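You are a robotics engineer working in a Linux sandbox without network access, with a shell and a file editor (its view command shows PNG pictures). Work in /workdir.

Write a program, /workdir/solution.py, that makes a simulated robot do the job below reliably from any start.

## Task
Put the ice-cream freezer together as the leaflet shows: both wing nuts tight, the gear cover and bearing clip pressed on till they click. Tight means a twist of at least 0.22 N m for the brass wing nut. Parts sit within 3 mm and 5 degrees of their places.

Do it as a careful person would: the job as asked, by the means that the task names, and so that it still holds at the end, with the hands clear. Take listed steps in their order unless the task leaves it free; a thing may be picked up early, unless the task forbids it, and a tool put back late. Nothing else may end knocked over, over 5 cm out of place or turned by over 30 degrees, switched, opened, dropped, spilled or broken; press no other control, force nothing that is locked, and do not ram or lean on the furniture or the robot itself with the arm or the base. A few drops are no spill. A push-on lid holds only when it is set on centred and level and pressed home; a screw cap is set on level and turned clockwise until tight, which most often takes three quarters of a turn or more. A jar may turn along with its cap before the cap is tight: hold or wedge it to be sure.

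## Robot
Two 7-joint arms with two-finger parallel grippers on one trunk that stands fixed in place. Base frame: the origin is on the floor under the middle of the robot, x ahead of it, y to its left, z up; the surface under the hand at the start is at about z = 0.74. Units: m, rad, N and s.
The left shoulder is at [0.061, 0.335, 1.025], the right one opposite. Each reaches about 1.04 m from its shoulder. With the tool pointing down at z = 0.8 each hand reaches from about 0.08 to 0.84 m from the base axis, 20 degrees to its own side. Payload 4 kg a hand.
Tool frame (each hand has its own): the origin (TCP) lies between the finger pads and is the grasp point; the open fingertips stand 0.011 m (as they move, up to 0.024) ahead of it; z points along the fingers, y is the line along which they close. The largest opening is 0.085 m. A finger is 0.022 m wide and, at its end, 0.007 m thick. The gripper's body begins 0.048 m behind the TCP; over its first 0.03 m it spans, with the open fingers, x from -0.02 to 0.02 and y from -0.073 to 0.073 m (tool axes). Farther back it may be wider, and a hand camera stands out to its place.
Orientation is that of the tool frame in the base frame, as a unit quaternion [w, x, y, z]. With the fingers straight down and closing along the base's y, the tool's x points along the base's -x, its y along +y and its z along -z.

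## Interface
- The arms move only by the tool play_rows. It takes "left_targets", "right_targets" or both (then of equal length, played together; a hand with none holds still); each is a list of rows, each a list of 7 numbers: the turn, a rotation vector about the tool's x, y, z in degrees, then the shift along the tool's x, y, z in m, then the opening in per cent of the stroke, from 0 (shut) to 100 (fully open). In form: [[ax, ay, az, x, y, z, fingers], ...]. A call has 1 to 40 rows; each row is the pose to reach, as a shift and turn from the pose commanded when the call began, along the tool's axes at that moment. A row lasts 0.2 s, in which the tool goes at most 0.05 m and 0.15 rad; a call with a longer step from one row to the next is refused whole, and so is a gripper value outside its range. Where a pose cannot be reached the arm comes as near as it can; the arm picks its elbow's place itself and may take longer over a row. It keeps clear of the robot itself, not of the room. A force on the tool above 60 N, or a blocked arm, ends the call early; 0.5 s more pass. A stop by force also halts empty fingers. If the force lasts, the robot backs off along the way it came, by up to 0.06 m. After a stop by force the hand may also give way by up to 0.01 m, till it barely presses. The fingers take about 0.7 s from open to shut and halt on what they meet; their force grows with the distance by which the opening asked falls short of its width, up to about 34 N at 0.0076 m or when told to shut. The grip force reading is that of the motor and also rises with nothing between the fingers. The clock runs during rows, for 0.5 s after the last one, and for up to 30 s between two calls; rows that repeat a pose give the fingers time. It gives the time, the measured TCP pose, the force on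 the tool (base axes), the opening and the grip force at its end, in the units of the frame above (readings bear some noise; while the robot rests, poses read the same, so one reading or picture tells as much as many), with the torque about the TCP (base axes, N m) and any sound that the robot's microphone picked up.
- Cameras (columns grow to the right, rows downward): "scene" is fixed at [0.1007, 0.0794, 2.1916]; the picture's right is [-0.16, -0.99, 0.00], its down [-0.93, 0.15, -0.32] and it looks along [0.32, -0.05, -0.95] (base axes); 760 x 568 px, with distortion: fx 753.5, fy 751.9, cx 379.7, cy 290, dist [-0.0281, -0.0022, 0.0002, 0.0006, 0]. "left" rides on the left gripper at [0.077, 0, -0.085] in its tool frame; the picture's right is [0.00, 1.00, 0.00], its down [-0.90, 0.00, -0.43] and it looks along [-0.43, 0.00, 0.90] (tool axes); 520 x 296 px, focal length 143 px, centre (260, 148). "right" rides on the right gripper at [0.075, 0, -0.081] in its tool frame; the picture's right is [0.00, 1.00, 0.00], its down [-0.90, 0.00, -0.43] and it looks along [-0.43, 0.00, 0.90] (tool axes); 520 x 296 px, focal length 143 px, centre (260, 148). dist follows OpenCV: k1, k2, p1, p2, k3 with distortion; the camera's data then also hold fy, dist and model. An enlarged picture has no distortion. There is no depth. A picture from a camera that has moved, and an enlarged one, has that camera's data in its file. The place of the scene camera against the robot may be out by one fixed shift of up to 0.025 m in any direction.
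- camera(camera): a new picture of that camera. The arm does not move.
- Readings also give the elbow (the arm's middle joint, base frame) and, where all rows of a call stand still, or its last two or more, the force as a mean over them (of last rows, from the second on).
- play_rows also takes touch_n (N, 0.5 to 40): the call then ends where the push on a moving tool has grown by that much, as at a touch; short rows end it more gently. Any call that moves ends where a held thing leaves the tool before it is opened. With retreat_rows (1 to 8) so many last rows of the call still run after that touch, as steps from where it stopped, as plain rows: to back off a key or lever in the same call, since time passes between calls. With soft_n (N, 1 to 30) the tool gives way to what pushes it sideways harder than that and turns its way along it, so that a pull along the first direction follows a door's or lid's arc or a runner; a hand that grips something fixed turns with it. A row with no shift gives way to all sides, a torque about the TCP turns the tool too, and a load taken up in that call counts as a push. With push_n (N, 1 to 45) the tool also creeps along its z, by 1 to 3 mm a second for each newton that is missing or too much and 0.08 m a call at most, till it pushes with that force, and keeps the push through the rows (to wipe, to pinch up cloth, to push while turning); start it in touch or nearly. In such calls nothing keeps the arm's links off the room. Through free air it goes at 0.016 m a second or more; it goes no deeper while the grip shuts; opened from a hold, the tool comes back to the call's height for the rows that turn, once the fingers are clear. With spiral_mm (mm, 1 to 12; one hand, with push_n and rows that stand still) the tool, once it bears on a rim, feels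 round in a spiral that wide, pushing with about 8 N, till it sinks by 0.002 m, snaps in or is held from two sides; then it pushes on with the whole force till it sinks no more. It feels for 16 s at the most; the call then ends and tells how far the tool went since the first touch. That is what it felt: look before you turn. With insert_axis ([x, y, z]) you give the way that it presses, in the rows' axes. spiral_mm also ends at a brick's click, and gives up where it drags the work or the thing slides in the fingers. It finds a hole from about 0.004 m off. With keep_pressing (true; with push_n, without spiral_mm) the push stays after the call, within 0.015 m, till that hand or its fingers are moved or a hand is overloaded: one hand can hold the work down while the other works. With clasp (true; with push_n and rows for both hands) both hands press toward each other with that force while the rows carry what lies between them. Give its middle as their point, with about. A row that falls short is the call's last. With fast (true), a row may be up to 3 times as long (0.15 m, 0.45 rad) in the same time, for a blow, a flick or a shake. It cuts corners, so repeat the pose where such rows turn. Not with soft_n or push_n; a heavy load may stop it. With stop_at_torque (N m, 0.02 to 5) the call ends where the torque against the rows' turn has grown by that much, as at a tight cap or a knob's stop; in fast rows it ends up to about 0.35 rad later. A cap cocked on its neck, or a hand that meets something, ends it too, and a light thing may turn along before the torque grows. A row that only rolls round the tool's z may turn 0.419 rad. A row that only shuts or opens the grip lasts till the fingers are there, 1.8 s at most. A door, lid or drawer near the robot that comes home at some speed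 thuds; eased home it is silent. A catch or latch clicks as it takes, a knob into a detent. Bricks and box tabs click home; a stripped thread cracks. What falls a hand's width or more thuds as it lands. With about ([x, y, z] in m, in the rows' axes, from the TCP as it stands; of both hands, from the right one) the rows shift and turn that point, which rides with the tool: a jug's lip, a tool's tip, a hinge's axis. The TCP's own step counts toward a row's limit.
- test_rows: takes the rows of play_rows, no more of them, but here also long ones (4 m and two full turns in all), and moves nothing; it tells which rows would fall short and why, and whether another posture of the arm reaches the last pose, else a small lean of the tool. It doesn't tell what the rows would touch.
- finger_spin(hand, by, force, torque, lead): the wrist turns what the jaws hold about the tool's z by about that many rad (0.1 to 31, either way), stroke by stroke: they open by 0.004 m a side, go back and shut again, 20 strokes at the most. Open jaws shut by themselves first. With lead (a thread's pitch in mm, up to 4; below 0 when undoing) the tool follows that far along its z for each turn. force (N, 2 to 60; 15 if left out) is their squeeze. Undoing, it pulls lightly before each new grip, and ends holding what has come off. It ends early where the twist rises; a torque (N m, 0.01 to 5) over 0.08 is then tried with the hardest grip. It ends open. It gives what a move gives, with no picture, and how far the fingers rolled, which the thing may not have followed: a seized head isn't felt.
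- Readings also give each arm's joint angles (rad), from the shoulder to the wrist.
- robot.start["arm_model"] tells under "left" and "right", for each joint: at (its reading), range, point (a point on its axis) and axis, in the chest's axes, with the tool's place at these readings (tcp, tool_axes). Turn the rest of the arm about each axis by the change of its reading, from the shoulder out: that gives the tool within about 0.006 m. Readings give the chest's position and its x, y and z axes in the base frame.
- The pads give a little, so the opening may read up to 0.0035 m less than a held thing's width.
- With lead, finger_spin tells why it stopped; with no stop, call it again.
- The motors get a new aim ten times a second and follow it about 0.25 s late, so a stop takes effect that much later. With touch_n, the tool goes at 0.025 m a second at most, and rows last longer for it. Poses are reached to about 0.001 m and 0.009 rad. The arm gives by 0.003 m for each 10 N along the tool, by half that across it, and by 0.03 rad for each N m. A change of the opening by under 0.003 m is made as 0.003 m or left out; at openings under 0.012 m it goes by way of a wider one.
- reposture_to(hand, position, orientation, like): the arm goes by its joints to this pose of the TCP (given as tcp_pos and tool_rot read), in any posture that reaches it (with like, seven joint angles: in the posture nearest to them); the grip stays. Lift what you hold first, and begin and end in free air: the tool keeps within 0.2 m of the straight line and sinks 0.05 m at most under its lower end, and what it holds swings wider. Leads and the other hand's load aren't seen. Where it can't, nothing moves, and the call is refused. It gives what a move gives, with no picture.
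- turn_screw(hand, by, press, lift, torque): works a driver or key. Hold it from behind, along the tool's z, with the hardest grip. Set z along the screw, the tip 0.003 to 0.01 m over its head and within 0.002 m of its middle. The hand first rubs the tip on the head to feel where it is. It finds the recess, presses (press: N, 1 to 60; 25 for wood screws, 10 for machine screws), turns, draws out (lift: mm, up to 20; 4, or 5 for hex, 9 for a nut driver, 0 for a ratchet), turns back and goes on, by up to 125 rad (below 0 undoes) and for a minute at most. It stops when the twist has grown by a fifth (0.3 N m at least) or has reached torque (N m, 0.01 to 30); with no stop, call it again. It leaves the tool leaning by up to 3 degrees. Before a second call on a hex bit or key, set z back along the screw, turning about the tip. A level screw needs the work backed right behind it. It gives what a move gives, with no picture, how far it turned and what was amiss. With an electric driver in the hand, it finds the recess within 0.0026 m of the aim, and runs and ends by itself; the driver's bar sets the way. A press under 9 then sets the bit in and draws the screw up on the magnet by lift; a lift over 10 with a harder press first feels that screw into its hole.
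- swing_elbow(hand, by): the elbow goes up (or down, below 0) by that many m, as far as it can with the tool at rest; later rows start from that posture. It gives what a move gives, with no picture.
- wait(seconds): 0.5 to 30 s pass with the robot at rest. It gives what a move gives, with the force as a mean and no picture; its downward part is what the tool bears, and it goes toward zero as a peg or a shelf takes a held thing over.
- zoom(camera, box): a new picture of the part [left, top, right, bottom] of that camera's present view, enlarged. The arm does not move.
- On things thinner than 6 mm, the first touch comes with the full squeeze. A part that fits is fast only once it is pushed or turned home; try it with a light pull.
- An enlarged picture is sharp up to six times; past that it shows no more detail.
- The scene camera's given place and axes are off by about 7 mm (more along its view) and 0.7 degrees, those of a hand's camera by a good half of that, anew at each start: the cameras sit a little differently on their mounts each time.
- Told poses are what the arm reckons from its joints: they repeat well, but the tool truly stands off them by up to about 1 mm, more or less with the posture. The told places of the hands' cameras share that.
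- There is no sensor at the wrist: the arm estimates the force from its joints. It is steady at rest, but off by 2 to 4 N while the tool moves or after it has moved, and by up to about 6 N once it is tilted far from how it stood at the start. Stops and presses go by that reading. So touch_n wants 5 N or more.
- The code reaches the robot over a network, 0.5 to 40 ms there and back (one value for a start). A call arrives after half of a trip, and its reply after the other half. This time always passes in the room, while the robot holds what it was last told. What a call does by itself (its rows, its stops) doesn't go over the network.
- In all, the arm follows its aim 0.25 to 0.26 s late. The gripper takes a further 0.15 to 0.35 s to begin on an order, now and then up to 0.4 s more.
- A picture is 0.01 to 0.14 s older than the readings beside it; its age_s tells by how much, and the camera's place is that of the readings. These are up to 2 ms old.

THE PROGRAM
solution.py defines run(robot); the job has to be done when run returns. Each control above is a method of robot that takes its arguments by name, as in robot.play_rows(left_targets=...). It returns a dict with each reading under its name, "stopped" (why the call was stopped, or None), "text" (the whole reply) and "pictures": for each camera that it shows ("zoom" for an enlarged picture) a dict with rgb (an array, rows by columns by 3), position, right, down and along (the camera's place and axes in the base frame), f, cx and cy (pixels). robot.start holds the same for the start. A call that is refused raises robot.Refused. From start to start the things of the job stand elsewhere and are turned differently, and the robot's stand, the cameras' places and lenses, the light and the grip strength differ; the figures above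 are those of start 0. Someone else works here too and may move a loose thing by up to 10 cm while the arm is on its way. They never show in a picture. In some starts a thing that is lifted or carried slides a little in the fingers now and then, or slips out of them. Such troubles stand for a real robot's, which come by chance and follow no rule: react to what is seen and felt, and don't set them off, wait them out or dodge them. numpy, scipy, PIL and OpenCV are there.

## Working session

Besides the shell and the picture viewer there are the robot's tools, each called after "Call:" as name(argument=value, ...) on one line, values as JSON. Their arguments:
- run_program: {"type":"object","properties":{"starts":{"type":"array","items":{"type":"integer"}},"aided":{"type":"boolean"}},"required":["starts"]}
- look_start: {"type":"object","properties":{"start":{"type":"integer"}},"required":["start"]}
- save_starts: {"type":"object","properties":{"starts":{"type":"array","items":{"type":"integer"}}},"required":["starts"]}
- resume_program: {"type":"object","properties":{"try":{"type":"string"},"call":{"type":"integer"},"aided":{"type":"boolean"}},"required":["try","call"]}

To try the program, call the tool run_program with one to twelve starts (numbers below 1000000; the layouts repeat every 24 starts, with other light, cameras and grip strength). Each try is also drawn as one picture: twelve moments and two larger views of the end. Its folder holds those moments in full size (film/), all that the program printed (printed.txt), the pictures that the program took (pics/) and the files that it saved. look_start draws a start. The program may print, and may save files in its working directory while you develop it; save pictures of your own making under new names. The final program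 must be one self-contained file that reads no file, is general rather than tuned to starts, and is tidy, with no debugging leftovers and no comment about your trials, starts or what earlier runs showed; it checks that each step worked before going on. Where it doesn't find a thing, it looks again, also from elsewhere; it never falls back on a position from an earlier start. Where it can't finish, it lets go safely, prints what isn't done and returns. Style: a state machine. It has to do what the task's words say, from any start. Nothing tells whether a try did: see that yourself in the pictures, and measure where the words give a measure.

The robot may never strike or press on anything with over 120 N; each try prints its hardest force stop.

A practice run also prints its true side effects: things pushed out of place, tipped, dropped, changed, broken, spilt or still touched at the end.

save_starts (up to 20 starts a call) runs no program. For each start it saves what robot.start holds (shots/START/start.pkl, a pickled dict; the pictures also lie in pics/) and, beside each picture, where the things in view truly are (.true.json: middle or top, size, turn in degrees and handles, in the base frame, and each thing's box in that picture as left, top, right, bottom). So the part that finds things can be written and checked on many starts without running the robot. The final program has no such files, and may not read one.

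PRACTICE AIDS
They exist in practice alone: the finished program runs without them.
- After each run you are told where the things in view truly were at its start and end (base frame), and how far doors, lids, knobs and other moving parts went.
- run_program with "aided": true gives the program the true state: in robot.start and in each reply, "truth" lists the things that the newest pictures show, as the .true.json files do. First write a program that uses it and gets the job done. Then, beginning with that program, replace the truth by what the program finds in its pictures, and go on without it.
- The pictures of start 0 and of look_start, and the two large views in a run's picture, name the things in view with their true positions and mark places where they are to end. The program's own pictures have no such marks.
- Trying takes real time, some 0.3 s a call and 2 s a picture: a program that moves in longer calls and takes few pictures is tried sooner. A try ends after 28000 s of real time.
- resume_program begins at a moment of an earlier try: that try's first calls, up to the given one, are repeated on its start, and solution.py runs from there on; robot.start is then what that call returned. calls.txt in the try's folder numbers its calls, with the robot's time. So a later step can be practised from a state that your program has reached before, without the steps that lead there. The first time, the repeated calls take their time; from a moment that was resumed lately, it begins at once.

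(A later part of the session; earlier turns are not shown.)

```bash
cd /workdir && ls && wc -l src/*.py && cat build.sh
```

```text
build.sh
dev
pics
runs
shots
solution.py
src
start0
  223 src/a_geometry.py
  263 src/b_parts.py
  150 src/c_vision.py
  234 src/d_arm.py
  124 src/e_search.py
  170 src/f_plan.py
  644 src/g_job.py
 1808 total
#!/bin/bash
# build.sh [extra dev files...]  : no args = final program
cd /workdir; cat src/*.py > solution.py; cp solution.py dev/sol.py
for f in "$@"; do cat dev/$f.py >> solution.py; done
python -m pyflakes solution.py 2>/dev/null; python -c "import ast;ast.parse(open('/workdir/solution.py').read())"
```

```bash
cd /workdir && cat src/a_geometry.py src/b_parts.py
```

```text
"""Assembles the hand-cranked ice-cream freezer, step by step as the leaflet shows.

Every part is a small model made of prisms and tubes. The models are fitted to the pictures of the hand cameras, and
they also serve to choose grasps that are within reach and clear of everything else.
Lengths are in mm and angles in degrees; a pose is a 4 x 4 matrix.
"""
from contextlib import suppress
from dataclasses import dataclass, field, replace
from functools import cached_property, lru_cache
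from itertools import product

import cv2
import numpy as np
from numpy.linalg import inv, norm
from scipy.ndimage import distance_transform_edt
from scipy.spatial import ConvexHull
from scipy.spatial.transform import Rotation

TABLE = 740.0


class Trouble(Exception):
    """Something did not go as planned; the text says what."""


# ---------------------------------------------------------------------------------------------------------- geometry

def rigid(rotation, position):
    matrix = np.eye(4)
    matrix[:3, :3], matrix[:3, 3] = rotation, position
    return matrix


def pose(x=0.0, y=0.0, z=0.0, yaw=0.0, pitch=0.0, roll=0.0):
    return rigid(Rotation.from_euler("ZYX", [yaw, pitch, roll], degrees=True).as_matrix(), (x, y, z))


def twist(change):
    """The pose made by a shift (first three numbers) and a rotation vector (last three)."""
    return rigid(Rotation.from_rotvec(change[3:], degrees=True).as_matrix(), change[:3])


def turn_of(matrix):
    return Rotation.from_matrix(matrix[:3, :3]).as_rotvec(degrees=True)


def shifted(matrix, x=0.0, y=0.0, z=0.0):
    return rigid(np.eye(3), (x, y, z)) @ matrix


def apply(matrix, points):
    return np.asarray(points, float) @ matrix[:3, :3].T + matrix[:3, 3]


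def yaw_of(matrix):
    return np.degrees(np.arctan2(matrix[..., 1, 0], matrix[..., 0, 0]))


def angle_between(a, b):
    return np.degrees(np.arccos(np.clip((a * b).sum(-1) / (norm(a, axis=-1) * norm(b, axis=-1)), -1, 1)))


def wrap(angle, period=360.0):
    return (angle + period / 2) % period - period / 2


def unit(vectors):
    return vectors / (norm(vectors, axis=-1, keepdims=True) + 1e-12)


def along_lines(starts, ends, spacing=1.5, most=30):
    """Points spread along straight lines, with the direction of the line at each."""
    points, tangents = [], []
    for a, b in zip(np.asarray(starts, float), np.asarray(ends, float)):
        count = int(np.clip(norm(b - a) / spacing, 1, most))
        points.append(a + np.outer((np.arange(count) + 1) / (count + 1), b - a))
        tangents.append(np.tile(unit(b - a), (count, 1)))
    return np.concatenate(points), np.concatenate(tangents)


def along_circle(radius, z):
    angles = np.linspace(0, 2 * np.pi, int(np.clip(4 * radius, 20, 120)), endpoint=False)
    cos, sin = np.cos(angles), np.sin(angles)
    return np.c_[radius * cos, radius * sin, np.full(len(cos), z)], np.c_[-sin, cos, 0 * cos]


def joined(pairs):
    return tuple(np.concatenate(column) for column in zip(*pairs))


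def spread(low, high, spacing=5.0):
    return np.linspace(low, high, int(np.ceil(abs(high - low) / spacing)) + 1)


class Prism:
    """A convex outline drawn out from z0 to z1, in the frame `at` of its part."""

    def __init__(self, outline, z0, z1, colour=None, at=np.eye(4), drawn=True):
        outline = np.array(outline, float)
        hull = ConvexHull(outline)
        self.outline, self.z0, self.z1 = outline[hull.vertices], z0, z1
        self.colour, self.at, self.drawn = colour, at, drawn
        self.normals = np.r_[np.c_[hull.equations[:, :2], np.zeros(len(hull.equations))], [[0, 0, 1], [0, 0, -1]]]
        self.offsets = np.r_[-hull.equations[:, 2], z1, -z0]
        self.corners = np.array([(x, y, z) for z in (z0, z1) for x, y in self.outline])

    @cached_property
    def frame_lines(self):
        low, high = np.split(self.corners, 2)
        return along_lines(np.r_[low, high, low], np.r_[np.roll(low, 1, 0), np.roll(high, 1, 0), high])

    def edges(self, eye):
        return self.frame_lines

    def skin(self):
        rim = np.r_[self.outline, along_lines(self.outline, np.roll(self.outline, 1, 0), 5.0, 99)[0]]
        low, high = self.outline.min(0), self.outline.max(0)
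        face = np.array(list(product(spread(low[0], high[0]), spread(low[1], high[1]), (self.z0, self.z1))))
        return np.r_[[(x, y, z) for x, y in rim for z in spread(self.z0, self.z1)], face[self.gap(face) < 1e-6]]

    def gap(self, points):
        return (self.normals @ points.T - self.offsets[:, None]).max(0)

    def hides(self, points, eye, margin):
        room = self.offsets + margin - points @ self.normals.T
        rate = (eye - points) @ self.normals.T
        rate[np.abs(rate) < 1e-9] = 1e-9
        enters = np.where(rate < 0, room / rate, 0).max(1)
        leaves = np.where(rate > 0, room / rate, 1).min(1)
        return np.maximum(enters, 0) < np.minimum(leaves, 1)


def box(x0, x1, y0, y1, z0, z1, colour=None, **options):
    return Prism(list(product((x0, x1), (y0, y1))), z0, z1, colour, **options)


class Tube:
    """A cylinder about the z axis of the frame `at`, hollow if it has a bore."""

    def __init__(self, radius, z0, z1, colour=None, bore=0.0, at=np.eye(4), drawn=True):
        self.radius, self.bore, self.z0, self.z1 = radius, bore, z0, z1
        self.colour, self.at, self.drawn = colour, at, drawn

    @cached_property
    def rims(self):
        return joined(along_circle(r, z) for r in (self.radius, self.bore) if r for z in (self.z0, self.z1))

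    def edges(self, eye):
        half = np.arccos(min(1.0, self.radius / max(np.hypot(eye[0], eye[1]), 1e-6)))
        angles = np.arctan2(eye[1], eye[0]) + np.array([half, -half])
        feet = np.c_[self.radius * np.cos(angles), self.radius * np.sin(angles), [self.z0] * 2]
        return joined([self.rims, along_lines(feet, feet + (0, 0, self.z1 - self.z0))])

    def skin(self):
        rings = set(product({self.radius, self.bore or self.radius}, spread(self.z0, self.z1)))
        rings |= set(product(spread(self.bore, self.radius), (self.z0, self.z1)))
        return np.array([(r * np.cos(a), r * np.sin(a), z) for r, z in rings
                         for a in np.linspace(0, 2 * np.pi, int(1.3 * r) + 4, endpoint=False)])

    def gap(self, points):
        r = np.hypot(points[:, 0], points[:, 1])
        inner = self.bore - r if self.bore else -r - self.radius
        return np.max([r - self.radius, inner, self.z0 - points[:, 2], points[:, 2] - self.z1], axis=0)

    def hides(self, points, eye, margin):
        ray = eye - points
        rise = np.where(np.abs(ray[:, 2]) < 1e-9, 1e-9, ray[:, 2])
        ends = (np.array([[self.z0 - margin], [self.z1 + margin]]) - points[:, 2]) / rise
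        first, last = np.clip(np.sort(ends, axis=0), 0, 1)
        nearest = np.clip(-(points[:, :2] * ray[:, :2]).sum(1) / ((ray[:, :2] ** 2).sum(1) + 1e-12), first, last)
        least, *outer = (norm(points[:, :2] + ray[:, :2] * t[:, None], axis=1) for t in (nearest, first, last))
        return (last > first) & (least < self.radius + margin) & (np.maximum(*outer) > self.bore - margin)


def circle(radius, z, x=0.0, y=0.0):
    points, tangents = along_circle(radius, z)
    return points + (x, y, 0), tangents


def square(half, z, x=0.0):
    corners = np.array([(x + half, half, z), (x - half, half, z), (x - half, -half, z), (x + half, -half, z)])
    return along_lines(corners, np.roll(corners, 1, 0), 1.0)


class Shape:
    """Solids, and marks: further edges that show in a picture."""

    def __init__(self, solids, marks=()):
        self.solids, self.marks = solids, list(marks)
        self.into = [inv(solid.at) for solid in solids]

    @cached_property
    def points(self):
        return np.concatenate([apply(solid.at, solid.skin()) for solid in self.solids])

    @cached_property
    def middle(self):
        return (self.points.min(0) + self.points.max(0)) / 2

    @cached_property
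    def size(self):
        return norm(self.points - self.middle, axis=1).max()

    def edges(self, eye):
        """The edges that the shape itself does not hide from an eye."""
        pairs = list(self.marks)
        for solid, into in zip(self.solids, self.into):
            if solid.drawn:
                points, tangents = solid.edges(apply(into, eye))
                pairs.append((apply(solid.at, points), tangents @ solid.at[:3, :3].T))
        points, tangents = joined(pairs)
        seen = ~self.hides(points, eye, -0.15)
        return points[seen], tangents[seen]

    def hides(self, points, eye, margin):
        hidden = np.zeros(len(points), bool)
        for solid, into in zip(self.solids, self.into):
            hidden |= solid.hides(apply(into, points), apply(into, eye), margin)
        return hidden

    def gap(self, points):
        """About the distance of each point from the shape; below zero inside it."""
        return np.min([solid.gap(apply(into, points)) for solid, into in zip(self.solids, self.into)], axis=0)


# ------------------------------------------------------------------------------------------------------------- parts

STUD = 99.1             # the studs' distance from the tub's axis
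BEARING = 97.0          # the outer bearing's distance from the frame's axis
NUT_ON, NUT_HOME = 167.0, 159.3     # a nut's height where it meets the thread, and where it bears on the frame
PITCH = 1.25
FREE_TURN = 2150.0      # how far a nut runs down its thread before it begins to bear
HALF_TURN = pose(yaw=180)
ALONG_X = pose(pitch=90)
UPRIGHT_XZ = pose(roll=90)


def both_sides(make):
    return [item for at in (np.eye(4), HALF_TURN) for item in make(at)]


def ends_shape(half_width, x0, x1, z):
    """The studs, and the outline of something flat about each of them."""
    corners = np.array([(x0, half_width, z), (x1, half_width, z), (x1, -half_width, z), (x0, -half_width, z)])
    return Shape(both_sides(lambda at: [Tube(3.9, 125, 175, "steel", at=at @ pose(STUD))]),
                 both_sides(lambda at: [along_lines(apply(at, corners[:3]), apply(at, corners[1:]))]))


def tub_shape():
    solids = [Tube(87.8, 0, 125, "wood", 78.1, drawn=False), Tube(80, 0, 12, "wood", drawn=False)]
    solids += both_sides(lambda at: [box(87, 115.6, -16.7, 16.7, 100, 125, "steel", at=at, drawn=False)])
    return Shape(solids + EARS.solids, [circle(87.8, 125), circle(78.1, 125), circle(53, 22)] + EARS.marks)


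def dasher_shape():
    solids = [box(-41, 41, -5, 5, 0, 4.5, "steel"), box(-5, 5, -41, 41, 0, 4.5, "steel"), Tube(6, 4.5, 134, "steel"),
              box(-4, 4, -4, 4, 134, 158.3, "steel"), box(-27, 27, -5.6, 5.6, 85.5, 91.5, "steel")]
    solids += both_sides(lambda at: [box(18, 24, -3, 3, 91.5, 106.8, "steel", at=at)] + [
        box(-1.2, 1.2, 0, 35, -7.5, 7.5, "steel", at=at @ pose(z=z, pitch=25)) for z in (28, 60)])
    return Shape(solids, [square(2.5, 160), square(1.8, 108, 21), square(1.8, 108, -21)])


def frame_shape():
    solids = [box(-114, 114, -14.8, 14.8, 0, 8.3, "blue"), Tube(33, 0, 40, "blue", 30), Tube(33, 0, 8, "blue", drawn=False),
              box(-8, 8, 31, 88, 0, 8.4, "blue")]
    solids += both_sides(lambda at: [box(31, 71.6, -5.8, 5.8, 8.3, 18, "blue", at=at)])
    for y0, y1 in ((38, 48), (88, 106)):
        solids += [box(-11.8, 11.8, y0, y1, 0, 23.6, "blue"), box(5.3, 11.8, y0, y1, 23.6, 36, "blue"),
                   box(-11.8, -5.3, y0, y1, 23.6, 36, "blue")]
    return Shape(solids, [circle(4.55, 8.3, STUD), circle(4.55, 8.3, -STUD), circle(7, 8)])


def nut_shape():
    wing = [(10.2, 0.9), (21, 12.8), (20.4, 21.4), (14.5, 21.4), (6, 11.3)]
    wings = both_sides(lambda at: [Prism(wing, -1.75, 1.75, "brass", at @ UPRIGHT_XZ)])
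    return Shape([Tube(10, 0, 10.2, "brass")] + wings, [circle(8, 12.1), circle(4.4, 12.1)])


def crank_shape():
    return Shape([Tube(8, -17.2, 17.2, "steel", at=ALONG_X), Tube(5, -38, 51.4, "steel", at=ALONG_X),
                  Tube(10, -46, -38, "brass", at=ALONG_X), box(51.4, 56.4, -61, 7, -6.3, 6.3, "steel"),
                  Tube(10.5, 58, 108, "red", at=pose(y=-54.2) @ ALONG_X)])


@dataclass(eq=False)
class Grip:
    """A way to hold a part: the fingertips' middle and the hand's headings, in the part's frame."""
    tips: tuple
    headings: tuple
    width: float
    play: float = 16.0          # how much wider the fingers stand before they close
    lean: float = 30.0
    cost: float = 0.0
    toe: float = 0.0            # how far a leaning hand may move aside, to bring its lower corner to the part


@dataclass(eq=False)
class Fall:
    """A way in which a dropped part can come to lie. Its grips are in the level frame, whose x runs along the part."""
    rest: np.ndarray
    grips: list
    righting: tuple = ()        # the turns about the level y from which it drops on its feet; if none, it changes hands


@dataclass(eq=False)
class Kind:
    name: str
    shape: Shape
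    count: int = 1
    symmetry: int = 1           # how often the part looks the same in a full turn; 0 if it is round
    grips: list = field(default_factory=list)
    rest: np.ndarray = field(default_factory=lambda: np.eye(4))     # how it lies on the table at the start
    falls: list = field(default_factory=list)


ALL_ROUND = tuple(range(0, 360, 15))
ACROSS_Y, ACROSS_X = (0, 180), (90, 270)


def wall_grips(radius, z, width, play):
    return [Grip(tuple(apply(pose(yaw=a), (radius, 0, z))), (a + 90, a - 90), width, play) for a in ALL_ROUND]


def blade_grips(width):
    return [Grip((x, 0, 1.5), ACROSS_Y, width, 14, cost=abs(x) / 10) for x in (0, 12, -12)]


def on_side(z, spin, half_length, width, righting):
    return [Fall(pose(z=z, pitch=90) @ pose(z=-half_length, yaw=spin), [Grip((0, 0, z / 2 - 3), ACROSS_Y, width, 14, 40)], righting)]


# What shows how the tub is turned: at first, with the spacers on, and with the frame on.
EARS = ends_shape(16.7, 90, 115.6, 125)
POSTS = Shape(EARS.solids, [circle(16, 151, STUD), circle(16, 151, -STUD)])
BRIDGE = ends_shape(14.8, 50, 114, 159.3)

TUB = Kind("tub", tub_shape(), symmetry=2,
           grips=wall_grips(83, 92, 11, 20) + [Grip((x, 0, 117), ACROSS_Y, 33.4, 9, 10, 2) for x in (103, -103)])
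CAN = Kind("cream cylinder", Shape([Tube(46, 0, 125, "steel", 43), Tube(46, 0, 3, "steel", drawn=False)]), symmetry=0,
           grips=wall_grips(44, 99, 4, 17))
DASHER = Kind("dasher", dasher_shape(), symmetry=2, grips=[Grip((0, 0, 112), ALL_ROUND, 12)])
STAND = Kind("drying stand", Shape([box(-50, 50, -35, 35, 0, 10, "wood"), box(-8, 8, -8, 8, 10, 86, "wood"),
                                    box(-36, 36, -5.6, 5.6, 86, 92, "wood")]
                                   + both_sides(lambda at: [box(28, 34, -3, 3, 92, 107, "wood", at=at)])), symmetry=2)
SCRAPER = Kind("scraper", Shape([Tube(7.5, -18, 0, "steel"), box(7, 19.4, -2.9, 2.9, -91.5, 0, "steel")],
                                [square(3.3, 0)]), count=2,
               grips=[Grip(tuple(apply(pose(yaw=a), (1 if abs(a) < 10 else -4, 0, -13))), (a, a + 180), 14, 9, cost=abs(a) / 10)
                      for a in (0, -5, 5, -12, 12, -25, 25)],
               falls=[Fall(pose(z=z, pitch=pitch) @ pose(yaw=spin) @ pose(-x, z=66), blade_grips(width))
                      for z, pitch, spin, x, width in ((4.3, -90, 104, 13.2, 13), (4.3, -90, -104, 13.2, 13),
                                                       (5, -78.8, 0, 7, 5.8), (0, -90, 180, 19.4, 5.8))])
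LID = Kind("lid", Shape([Tube(48, 6, 10, "steel"), Tube(13.9, 10, 20, "steel", 6.7), Tube(42, 0, 6, "steel", drawn=False)]),
           symmetry=0, grips=[Grip((0, 0, 11.5), ALL_ROUND, 27, lean=30, toe=5)])
SPACER = Kind("spacer", Shape([Tube(16, 0, 26, "black", 5.8)]), count=2, symmetry=0,
              grips=[Grip((0, 0, 6), ALL_ROUND, 31)], falls=on_side(16, 0, 13, 31, (-70, 70)))
FRAME = Kind("gear frame", frame_shape(),
             grips=[Grip((0, 0, 20), (a + 90, a - 90), 65, cost=abs(a) / 10) for a in range(-45, 46, 15)])
NUT = Kind("wing nut", nut_shape(), count=2, symmetry=2,
           grips=[Grip((0, 0, 5), ACROSS_X, 42, 14, 40),
                  Grip((0, 0, 2), tuple(a + b for a in ACROSS_Y for b in (-20, 0, 20)), 19.5, 12, 40, 2, toe=6)])
GEAR = Kind("crown gear", Shape([Tube(26, 0, 5.7, "brass"), Tube(8.9, 5.7, 22, "brass")], [square(4.6, 22)]), symmetry=4,
            grips=[Grip((0, 0, 10.5), ALL_ROUND, 17, 9, lean=35, toe=5)])
CRANK = Kind("crank", crank_shape(), grips=[Grip((0, 0, -6), ACROSS_Y, 16)], rest=pose(z=9.8, pitch=2, roll=-5.8))
COVER = Kind("gear cover", Shape([Tube(36.5, 0, 8.5, "blue"), Tube(33.5, 8.5, 10.5, "blue"), Tube(8.9, 16, 27.2, "brass"),
                                  Tube(20, 10.5, 14.5, "blue", drawn=False)], [circle(7, 29.3)]),
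             symmetry=0, grips=[Grip((0, 0, 16.5), ALL_ROUND, 17.5, lean=35, toe=5)])
CLIP = Kind("bearing clip", Shape([box(-15.8, 15.8, -8.85, 8.85, 12.6, 19.7, "black")] + both_sides(
    lambda at: [box(12.5, 15.8, -8.85, 8.85, 0, 12.6, "black", at=at)])), symmetry=2,
            grips=[Grip((0, 0, 6), ACROSS_X, 32, 14, 45, toe=3), Grip((0, 0, 6), ACROSS_Y, 17.7, 14, 45, 2)],
            falls=on_side(8.85, 90, 12, 32, (-70,)))

ON_STAND = [at @ pose(31, z=110.4, pitch=4) for at in (np.eye(4), HALF_TURN)]


@dataclass(eq=False)
class Step:
    """One step of the leaflet. Places and spots are in the frame of the part that takes the new one."""
    kind: Kind
    base: Kind
    places: list                # each place is a list of poses that are all right
    entries: tuple              # the heights above its place at which the part begins to fit into something
    spots: tuple = ()           # where to look at the base; if empty, at the entry of the place
    window: float = 60.0
    rests: tuple = (np.eye(4),)     # how the part may settle once it is let go, from its place
    clicks: bool = False        # whether it has to be pressed home from there


def turned(place, yaws):
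    return [place @ pose(yaw=a) for a in yaws]


def on_studs(z, yaws):
    return [turned(pose(x, z=z), yaws) for x in (STUD, -STUD)]


STEPS = [
    Step(CAN, TUB, [turned(pose(z=12), ALL_ROUND)], (12,), [(0, 0, 23)], 190),
    Step(DASHER, CAN, [turned(pose(z=4), ACROSS_Y)], (122,), [(0, 0, 125)], 120),
    Step(SCRAPER, DASHER, [[at @ pose(21.4, z=109.7)] for at in (np.eye(4), HALF_TURN)], (105, 75, 17), [(0, 0, 108)], 80),
    Step(LID, CAN, [turned(pose(z=119), ALL_ROUND)], (35, 6), [(0, 0, 125)], 120),
    Step(SPACER, TUB, on_studs(125, ALL_ROUND), (50, 33)),
    Step(FRAME, TUB, [[pose(z=151)]], (24, 7), [(STUD, 0, 175), (-STUD, 0, 175)], rests=(np.eye(4), pose(z=2.7, roll=-10))),
    Step(NUT, TUB, on_studs(NUT_ON, ALL_ROUND), (8,)),
    Step(GEAR, DASHER, [turned(pose(z=143), range(0, 360, 90))], (17,), [(0, 0, 160)], 45),
    Step(CRANK, FRAME, [[pose(0, 67, 29, yaw=90)]], (10,), [(0, 60, 36)], 130, rests=(pose(roll=90),)),
    Step(COVER, FRAME, [turned(pose(z=37), ALL_ROUND)], (3,), [(0, 0, 40)], 100, clicks=True),
    Step(CLIP, FRAME, [turned(pose(0, BEARING, 25.3), ACROSS_Y)], (11,), [(0, BEARING, 36)], 60, clicks=True),
]


class Thing:
    """A part in the room. It rides on its anchor, which is another thing, an arm or nothing."""

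    def __init__(self, kind, where, anchor=None, fall=None):
        self.kind, self.shape, self.anchor, self.local = kind, kind.shape, anchor, None
        self.fall, self.done, self.screwed = fall, False, 0.0
        self.pose = where

    @property
    def rest(self):
        """How it lies in its level frame."""
        return np.eye(4) if isinstance(self.anchor, Thing) else (self.fall or self.kind).rest

    @property
    def symmetry(self):
        return 1 if self.fall else self.kind.symmetry

    @property
    def pose(self):
        return self.local if self.anchor is None else self.anchor.pose @ self.local

    @pose.setter
    def pose(self, where):
        self.local = where if self.anchor is None else inv(self.anchor.pose) @ where

    def ride_on(self, anchor):
        where = self.pose
        self.anchor = anchor
        self.pose = where

    @property
    def middle(self):
        return apply(self.pose, self.shape.middle)

    @property
    def points(self):
        return apply(self.pose, self.shape.points)


# -------------------------------------------------------------------------------------------------------------- hand

STROKE = 85.0
DOWN = pose(roll=180)           # the tool points down, with its camera on the +x side
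CAMERA = np.array([77.0, 0.0, -85.0])


def advance(width):
    """How far the fingers have moved ahead on closing to this width."""
    return np.sqrt(57.15 ** 2 - (width / 2 - 6.28) ** 2) - 44.2


@lru_cache(maxsize=None)
def hand_shape(width, closing_to=None, with_wrist=False):
    half, tip = width / 2, 11 + advance(width)
    end = tip if closing_to is None else 11 + advance(closing_to)
    inner = [(half + 1, tip - 38), (half + 13, tip - 38), (38, -66), (38, -105), (7, -105), (7, -48)]
    outer = [(half + 13, tip - 41), (half + 33, tip - 49), (63 + width / 8, -66 - width / 4), (56, -78 - width / 5), (30, -80)]
    across = pose(yaw=90, roll=90)
    solids = both_sides(lambda at: [box(-11.3, 11.3, half, half + 7, tip - 38, end, at=at),
                                    box(-7.5, 7.5, half + 7, half + 13, tip - 38, end - 7, at=at),
                                    Prism(inner, -19.5, 19.5, at=at @ across), Prism(outer, -13.5, 13.5, at=at @ across)])
    solids.append(box(-19.5, 19.5, -7, 7, -105, -48))
    if with_wrist:
        solids += [Tube(40, -150, -103), Tube(48, -330, -150), box(-55, 0, -18, 18, -121, -84),
                   box(35, 100, -18, 18, -125, -76), box(0, 80, -50, 50, -200, -124)]
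    return Shape(solids)


def finger_edges(width):
    """The edges of the finger pads as the hand's own camera sees them, in the tool frame."""
    half, ahead, starts, ends = width / 2, advance(width), [], []
    for side in (1, -1):
        corners = [(12.6, side * (half + y), ahead + z) for y, z in ((0.74, -28.2), (0.74, 5.1), (5.8, 5.1), (5.8, -28.2))]
        starts += corners + [(-10.5, side * half, ahead - 24), (-7, side * half, ahead + 10.2)]
        ends += corners[1:] + corners[:1] + [(-10.5, side * half, ahead + 7), (7, side * half, ahead + 10.2)]
    return along_lines(starts, ends, 1.0)
```

```bash
cd /workdir && cat src/c_vision.py src/d_arm.py
```

```text
# ------------------------------------------------------------------------------------------------------------ vision

FLAT = (4, 4, 0, 0, 0, 6)       # how far a fit may go in x, y, z and about them: a part that stands on something
ROUND = (4, 4, 0, 0, 0, 0)      # the same for a round part
COARSE, FINE = (4, 3, 2, 1.4, 1, 0.7, 0.5, 0.35), (1.5, 1, 0.7, 0.5, 0.35, 0.25)


class View:
    """A picture from a hand camera, with the pose and the opening of the hand at that moment."""

    def __init__(self, picture, arm, tool):
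        self.rgb, self.focal = picture["rgb"], picture["f"]
        self.centre = np.array([picture["cx"], picture["cy"]]) - 0.5
        self.arm, self.tool, self.width = arm, tool, arm.width

    @cached_property
    def soft(self):
        return cv2.GaussianBlur(16 * np.sqrt(self.rgb.astype(np.float32) + 4), (0, 0), 0.7)

    @property
    def camera(self):
        return self.tool @ self.arm.mount

    def pixels(self, in_camera):
        return in_camera[..., :2] / np.maximum(in_camera[..., 2:], 1.0) * self.focal + self.centre

    def project(self, points):
        return self.pixels(apply(inv(self.camera), points))

    def shows(self, points, others=()):
        """Which of the points lie in the picture and are hidden neither by the hand nor by the other things."""
        pixels, eye = self.project(points), self.camera[:3, 3]
        seen = (pixels > 3).all(1) & (pixels < np.array(self.rgb.shape[1::-1]) - 4).all(1)
        if not seen.any():
            return seen
        middle = points[seen].mean(0)
        reach, ray = norm(points[seen] - middle, axis=1).max(), unit(eye - middle)
        screens = [(hand_shape(round(self.width)), self.tool, 1.0)]
        screens += [(thing.shape, thing.pose, -0.15) for thing in others
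                    if norm(np.cross(thing.middle - middle, ray)) < reach + thing.shape.size]
        for shape, where, margin in screens:
            into = inv(where)
            seen[seen] = ~shape.hides(apply(into, points[seen]), apply(into, eye), margin)
        return seen

    def steps_across(self, pixels, normals, length):
        """The changes of colour met on short lines through the pixels: how far along, and how marked they are."""
        offsets = np.arange(-length, length + 0.01, 0.5)
        profile = 0
        for aside in (-1.5, 0, 1.5):
            grid = (pixels + aside * normals[:, ::-1] * (-1, 1))[:, None] + normals[:, None] * offsets[:, None]
            profile = profile + cv2.remap(self.soft, grid.astype(np.float32), None, cv2.INTER_CUBIC,
                                          borderMode=cv2.BORDER_REPLICATE) / 3
        slope = norm(profile[:, 2:] - profile[:, :-2], axis=2)
        before, here, after = slope[:, :-2], slope[:, 1:-1], slope[:, 2:]
        where = offsets[2:-2] + 0.25 * (before - after) / np.minimum(before - 2 * here + after, -1e-6)
        weight = np.where((here > before) & (here >= after) & (here > 3), (here / (here + 15)) ** 2, 0)
        best = np.argsort(-weight, axis=1)[:, :6]
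        return np.take_along_axis(where, best, 1), np.take_along_axis(weight, best, 1)


def edge_terms(view, where, points, tangents, blur):
    """Compares model edges with a picture, in units of the blur (mm) that is allowed for.

    Gives the steps of colour near each point, their weights, and how the point moves across its edge when the model
    (first six columns) or the camera (last six) is shifted and turned.
    """
    into = inv(view.camera) @ where
    seen = apply(into, points)
    pixels = view.pixels(seen)
    normals = unit(view.pixels(seen + 0.1 * tangents @ into[:3, :3].T) - pixels)[:, ::-1] * (-1, 1)
    scale = max(0.6, blur * view.focal / np.median(seen[:, 2]))
    offsets, weights = view.steps_across(pixels, normals, max(3.0, 3 * scale))
    pull = np.c_[normals, -(normals * seen[:, :2]).sum(1) / seen[:, 2]] * view.focal / seen[:, 2:]
    local = pull @ into[:3, :3]
    motion = np.c_[local, np.radians(np.cross(points, local)), -pull, -np.radians(np.cross(seen, pull))]
    return offsets / scale, weights, motion / scale


def thing_terms(thing, views, others, blur, inside=np.eye(4)):
    """The edge terms of a thing, for changes in a frame in which the thing has the pose `inside`."""
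    terms, frame = [], thing.pose @ inv(inside)
    for view in views:
        points, tangents = thing.shape.edges(apply(inv(thing.pose), view.camera[:3, 3]))
        seen = view.shows(apply(thing.pose, points), [other for other in others if other is not thing])
        if seen.any():
            terms.append(edge_terms(view, frame, apply(inside, points[seen]), tangents[seen] @ inside[:3, :3].T, blur))
    return terms


def solve(terms, freedom, gone):
    """The change that best lays the model edges on the steps of colour, and the share of the edges that find one."""
    offsets, weights, motion = joined(terms)
    free = np.flatnonzero(freedom)
    motion, stiffness = motion[:, free], 1 / np.asarray(freedom, float)[free] ** 2
    change = np.zeros(len(freedom))
    for _ in range(8):
        claim = weights * np.exp(-0.5 * (offsets - (motion @ change[free])[:, None]) ** 2)
        total = claim.sum(1)
        aim, trust = (claim * offsets).sum(1) / (total + 1e-12), total / (total + 0.1)
        change[free] = np.linalg.solve((motion.T * trust) @ motion + np.diag(stiffness),
                                       motion.T @ (trust * aim) - stiffness * gone[free])
    return change, trust.mean()


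def fit(thing, views, others, freedom=FLAT, blurs=FINE, about=None):
    """Moves a thing to where the pictures show it. Gives the share of its edges that were found.

    The freedom is counted in the frame `about`, or else in the level frame on which the thing rests.
    """
    gone, share, inside = np.zeros(6), 0.0, thing.rest if about is None else inv(about) @ thing.pose
    for blur in blurs:
        terms = thing_terms(thing, views, others, blur, inside)
        if sum(len(term[0]) for term in terms) < 15:
            return 0.0
        change, share = solve(terms, freedom, gone)
        thing.pose = thing.pose @ inv(inside) @ twist(change) @ inside
        gone += change
    return share


def best_fit(thing, guesses, views, others, freedom=FLAT, blurs=COARSE, about=None):
    """Fits a thing from each of the poses, with a wide and a narrow catch, and keeps the best. Gives its share."""
    results = []
    for guess, first in product(guesses, {0, max(len(blurs) - 5, 0)}):
        thing.pose = guess
        results.append((fit(thing, views, others, freedom, blurs[first:], about), thing.pose))
    share, thing.pose = max(results, key=lambda result: result[0])
    return share


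def fit_mount(arm, finger_views, blurs, thing=None, views=()):
    """Finds how a camera sits on its hand, from the fingers and from a thing seen with the wrist turned."""
    freedom, gone, share = np.r_[np.multiply(FLAT, thing is not None), 8, 8, 8, 0.7, 0.7, 0.7], np.zeros(12), 0.0
    for blur in blurs:
        terms = thing_terms(thing, views, (), blur) if views else []
        for view in finger_views:
            points, tangents = finger_edges(view.width)
            pixels = view.project(apply(view.tool, points))
            seen = (pixels > 3).all(1) & (pixels < np.array(view.rgb.shape[1::-1]) - 4).all(1)
            offsets, weights, motion = edge_terms(view, view.tool, points[seen], tangents[seen], blur)
            terms.append((offsets, weights, motion * np.repeat((0, 1), 6)))
        change, share = solve(terms, freedom, gone)
        arm.mount = arm.mount @ twist(change[6:])
        if thing is not None:
            thing.pose = thing.pose @ twist(change[:6])
        gone += change
    return share


# -------------------------------------------------------------------------------------------------------------- arms

UPPER_ARM, FOREARM, WRIST_TO_TCP = 420.8, 314.3, 309.5
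REACH = 722.0                   # from the shoulder to the wrist, with a little in hand
WRIST_TURN, WRIST_BEND = 150.0, 112.0
ROW_SHIFT, ROW_TURN, MOST_ROWS = 42.0, 7.0, 40
GIVE = 0.6                      # mm for each newton with which the tool presses down
PICTURE, FOCAL = np.array([520, 296]), 143.0
EASY_POSTURE = [-0.33, 0.15, 0.0, 1.55, 0.0, 1.4, 0.33]     # elbow up, every joint far from its stops


def picture_axes(picture):
    return Rotation.from_matrix(np.c_[picture["right"], picture["down"], picture["along"]]).as_matrix()


class Arm:
    def __init__(self, robot, side):
        self.robot, self.side = robot, side
        self.sign = 1 if side == "left" else -1
        self.shoulder = np.array([60.0, 335.0 * self.sign, 1025.0])
        self.parking = pose(400, 450 * self.sign, 1080) @ DOWN
        self.load, self.grip, self.cramped, self.heard = None, None, False, ""
        self.read(robot.start)
        self.opening = STROKE
        self.told_mount = self.pose[:3, :3].T @ picture_axes(robot.start["pictures"][side])
        self.mount = rigid(self.told_mount, CAMERA)

    def read(self, reply):
        w, x, y, z = reply[self.side + "_tool_rot"]
        self.pose = rigid(Rotation.from_quat([x, y, z, w]).as_matrix(), 1000 * np.array(reply[self.side + "_tcp_pos"]))
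        self.aim = self.pose        # what the arm is told to reach; it lies below the pose while the tool presses
        self.width = 1000 * reply[self.side + "_grip_width"]
        self.force, self.torque = np.array(reply[self.side + "_ft_force"]), reply[self.side + "_ft_torque"][2]
        self.wrist_turn = -self.sign * np.degrees(reply[self.side + "_joint angles"][6])
        self.stopped = reply["stopped"]
        self.heard += str(reply.get("heard") or "")
        if self.load is not None and not self.holds:
            raise Trouble(f"the {self.load.kind.name} has slipped out of the fingers")

    @property
    def holds(self):
        return self.load is not None and self.width > max(self.grip.width - 5, 1.5)

    # reach

    def to_wrist(self, poses):
        return poses[..., :3, 3] - WRIST_TO_TCP * poses[..., :3, 2] - self.shoulder

    def bearing(self, poses):
        wrist = self.to_wrist(poses)
        return np.degrees(np.arctan2(wrist[..., 1], wrist[..., 0]))

    def stretch(self, poses):
        return norm(self.to_wrist(poses), axis=-1)

    def bend(self, poses):
        """The angle between the forearm and the tool, with the elbow up."""
        wrist, length, bearing = self.to_wrist(poses), self.stretch(poses), np.radians(self.bearing(poses))
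        cosine = (FOREARM ** 2 + length ** 2 - UPPER_ARM ** 2) / (2 * FOREARM * length)
        rise = np.arcsin(wrist[..., 2] / length) - np.arccos(np.clip(cosine, -1, 1))
        forearm = np.stack([np.cos(rise) * np.cos(bearing), np.cos(rise) * np.sin(bearing), np.sin(rise)], axis=-1)
        return angle_between(forearm, poses[..., :3, 2])

    def strain(self, poses):
        """How awkward the poses are for this arm; infinite where it cannot take them."""
        length, bend, turn = self.stretch(poses), self.bend(poses), np.abs(wrap(yaw_of(poses) - self.bearing(poses)))
        possible = (length <= REACH) & (length > 340) & (bend < WRIST_BEND) & (bend > 25) & (turn < WRIST_TURN)
        return np.where(possible, (np.maximum(length - 690, 0) / 20) ** 2 + (turn / 120) ** 4, np.inf)

    def within_reach(self, target):
        """The pose, leaned toward the shoulder as far as it takes to reach it."""
        axis = unit(np.cross(target[:3, 3] - self.shoulder, (0, 0, 1)))
        for lean in np.arange(0, 50, 0.5):
            leaned = rigid(Rotation.from_rotvec(lean * axis, degrees=True).as_matrix() @ target[:3, :3], target[:3, 3])
            if self.stretch(leaned) <= REACH + 3 and self.bend(leaned) <= WRIST_BEND + 1:
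                break
        return leaned

    # motion

    def coordinates(self, target):
        """Position, heading, pitch and roll, with the heading counted so that the wrist never passes its stop."""
        heading, pitch, roll = Rotation.from_matrix((target @ DOWN)[:3, :3]).as_euler("ZYX", degrees=True)
        middle = self.bearing(target) + (self.wrist_turn if target is self.pose else 0)
        return np.r_[target[:3, 3], middle + wrap(heading - middle), pitch, roll]

    def line(self, start, goal, step):
        """Poses on a straight line that starts and ends gently."""
        a, b = self.coordinates(start), self.coordinates(goal)
        count = int(1.5 * max(norm((b - a)[:3]) / step, norm((b - a)[3:]) / ROW_TURN)) + 1
        shares = np.arange(1, count + 1) / count
        return [self.within_reach(pose(*(a + (b - a) * s * s * (3 - 2 * s))) @ DOWN) for s in shares]

    def play(self, poses, **options):
        """Plays the poses as rows, with further rows wherever a step would be too long."""
        path, last = [], self.aim
        for target in poses:
            step = inv(last) @ target
            change = np.r_[step[:3, 3], turn_of(step)]
            count = int(max(norm(change[:3]) / (ROW_SHIFT + 1), norm(change[3:]) / (ROW_TURN + 0.3))) + 1
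            path += [last @ twist(change * (i + 1) / count) for i in range(count)]
            last = target
        while path:
            now, path, rows = path[:MOST_ROWS], path[MOST_ROWS:], []
            for target in now:
                step = inv(self.aim) @ target
                rows.append([*map(float, turn_of(step)), *map(float, step[:3, 3] / 1000), 100 * self.opening / STROKE])
            self.read(self.robot.play_rows(**{self.side + "_targets": rows}, **options))
            if self.stopped or self.misses(now[-1]):
                return

    def misses(self, target):
        miss = inv(target) @ self.pose
        return norm(miss[:3, 3]) > 5 or norm(turn_of(miss)) > 1.2

    def move(self, *goals, step=ROW_SHIFT, opening=None):
        """Goes through free air, and checks that it has arrived."""
        if opening is not None:
            self.opening = float(np.clip(opening, 0, STROKE))
        path = []
        for start, goal in zip((self.pose,) + goals, goals):
            path += self.line(start, goal, step)
        self.play(path + path[-1:])
        if not self.stopped and self.misses(path[-1]) and norm((self.pose - path[-1])[:3, 3]) < 25 and norm(self.force) < 9:
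            self.play(path[-1:] * 2)
        if self.stopped:
            raise Trouble(f"the {self.side} arm was stopped: {self.stopped}")
        if self.misses(path[-1]):
            self.cramped = True
            raise Trouble(f"the {self.side} arm could not reach its goal")

    def glide(self, goal, step, **options):
        """Goes straight and at an even, low speed."""
        change = inv(self.aim) @ goal
        change = np.r_[change[:3, 3], turn_of(change)]
        count = int(max(norm(change[:3]), norm(change[3:])) / step) + 1
        self.play([self.aim @ twist(change * (i + 1) / count) for i in range(count)], **options)
        if not self.stopped and self.pose[2, 3] - goal[2, 3] > 2.5:
            self.aim = goal

    def set_fingers(self, opening):
        self.opening = float(np.clip(opening, 0, STROKE))
        self.play([self.pose] * 2)

    def release(self):
        opening, self.load, self.grip = self.grip.width + self.grip.play, None, None
        self.set_fingers(max(opening, self.width))

    def bear_down(self, force, depth):
        """Presses straight down, harder step by step and giving way sideways, until something snaps or sinks that deep."""
        start = self.pose[2, 3]
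        for _ in range(20):
            if self.force[2] >= force or "snap" in self.heard or start - self.pose[2, 3] > depth:
                return
            aim = shifted(self.aim, *np.clip(0.2 * self.force[:2], -1.5, 1.5), -3)
            self.play([aim] * 2)
            if self.stopped:
                return
            self.aim = aim

    def feel_round(self):
        """Feels for the hole under the held part, in a spiral."""
        self.play([self.aim] * 3, push_n=10, spiral_mm=4, insert_axis=list(map(float, -self.pose[2, :3])))
        if not self.stopped and self.force[2] > 5:
            self.aim = shifted(self.pose, z=-GIVE * self.force[2])

    def roll(self, angle, per_row, advance_by=0.0, **options):
        """Turns the tool about its own axis; with the tool pointing down, clockwise."""
        count = int(abs(angle) / per_row - 1e-6) + 1
        rows = [[0, 0, float(angle * share), 0, 0, float(advance_by * share / 1000), 100 * self.opening / STROKE]
                for share in np.arange(1, count + 1) / count]
        self.read(self.robot.play_rows(**{self.side + "_targets": rows}, **options))

    def unwind(self, target):
        """Goes to the pose by its joints, into the easy posture."""
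        x, y, z, w = Rotation.from_matrix(target[:3, :3]).as_quat()
        self.cramped = False
        self.read(self.robot.reposture_to(hand=self.side, position=list(map(float, target[:3, 3] / 1000)),
                                          orientation=list(map(float, (w, x, y, z))), like=EASY_POSTURE))

    # camera

    def look(self, point=None, size=None):
        """A picture; if a point is given, enlarged so that it spans `size` there."""
        if point is None:
            return self.view_of(self.robot.camera(camera=self.side)["pictures"][self.side])
        x, y, depth = apply(inv(self.pose @ self.mount), point)
        depth = max(depth, 30.0)
        half = PICTURE / PICTURE[1] * np.clip(FOCAL * size / 2 / depth, 25, PICTURE[1] / 2)
        middle = np.clip(PICTURE / 2 + FOCAL * np.array([x, y]) / depth, half, PICTURE - half)
        corners = [int(round(value)) for value in (*(middle - half), *(middle + half))]
        return self.view_of(self.robot.zoom(camera=self.side, box=corners)["pictures"]["zoom"])

    def view_of(self, picture):
        return View(picture, self, rigid(picture_axes(picture) @ self.told_mount.T, self.pose[:3, 3]))

    def over(self, point, turned_like, z):
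        """The pose at height z, turned like the given one, that has the camera straight above the point."""
        target = rigid(turned_like[:3, :3], (*point[:2], z))
        for _ in range(3):
            camera = (self.within_reach(target) @ self.mount)[:3, 3]
            target = shifted(target, *(point[:2] - camera[:2]))
        return target

    def viewpoint(self, points, turned_like, z):
        """A pose at height z with a free view of the points: as nearly over the first, and so turned, as can be."""
        changes = np.array(list(product(range(-120, 121, 15), range(-120, 121, 15), range(-180, 180, 30))))
        tools = np.tile(pose(z=z), (len(changes), 1, 1))
        tools[:, :3, :3] = Rotation.from_rotvec(changes * (0, 0, 1), degrees=True).as_matrix() @ turned_like[:3, :3]
        tools[:, :2, 3] = points[0, :2] + changes[:, :2] - tools[:, :2, :3] @ self.mount[:3, 3]
        costs = norm(changes[:, :2], axis=1) / 40 + np.abs(changes[:, 2]) / 15 + self.strain(tools)
        least, best = np.inf, None
        for index in np.argsort(costs):
            if costs[index] >= least:
                break
            hidden = self.hides(tools[index], points)
            if (cost := costs[index] + 10 * hidden.mean() + 4 * hidden[0]) < least:
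                least, best = cost, tools[index]
        if best is None:
            raise Trouble(f"the {self.side} camera cannot get over its work")
        return best

    def hides(self, tool, points):
        """Which of the points the camera would not see, past the hand and its load, with the tool at that pose."""
        points, eye = apply(inv(tool), points), self.mount[:3, 3]
        seen = apply(inv(self.mount), points)
        hidden = (FOCAL * np.abs(seen[:, :2]) > 0.45 * PICTURE * seen[:, 2:]).any(1)
        hidden |= hand_shape(round(self.width)).hides(points, eye, 2.0)
        if self.load is not None:
            into = inv(self.load.local)
            hidden |= self.load.shape.hides(apply(into, points), apply(into, eye), 3.0)
        return hidden
```

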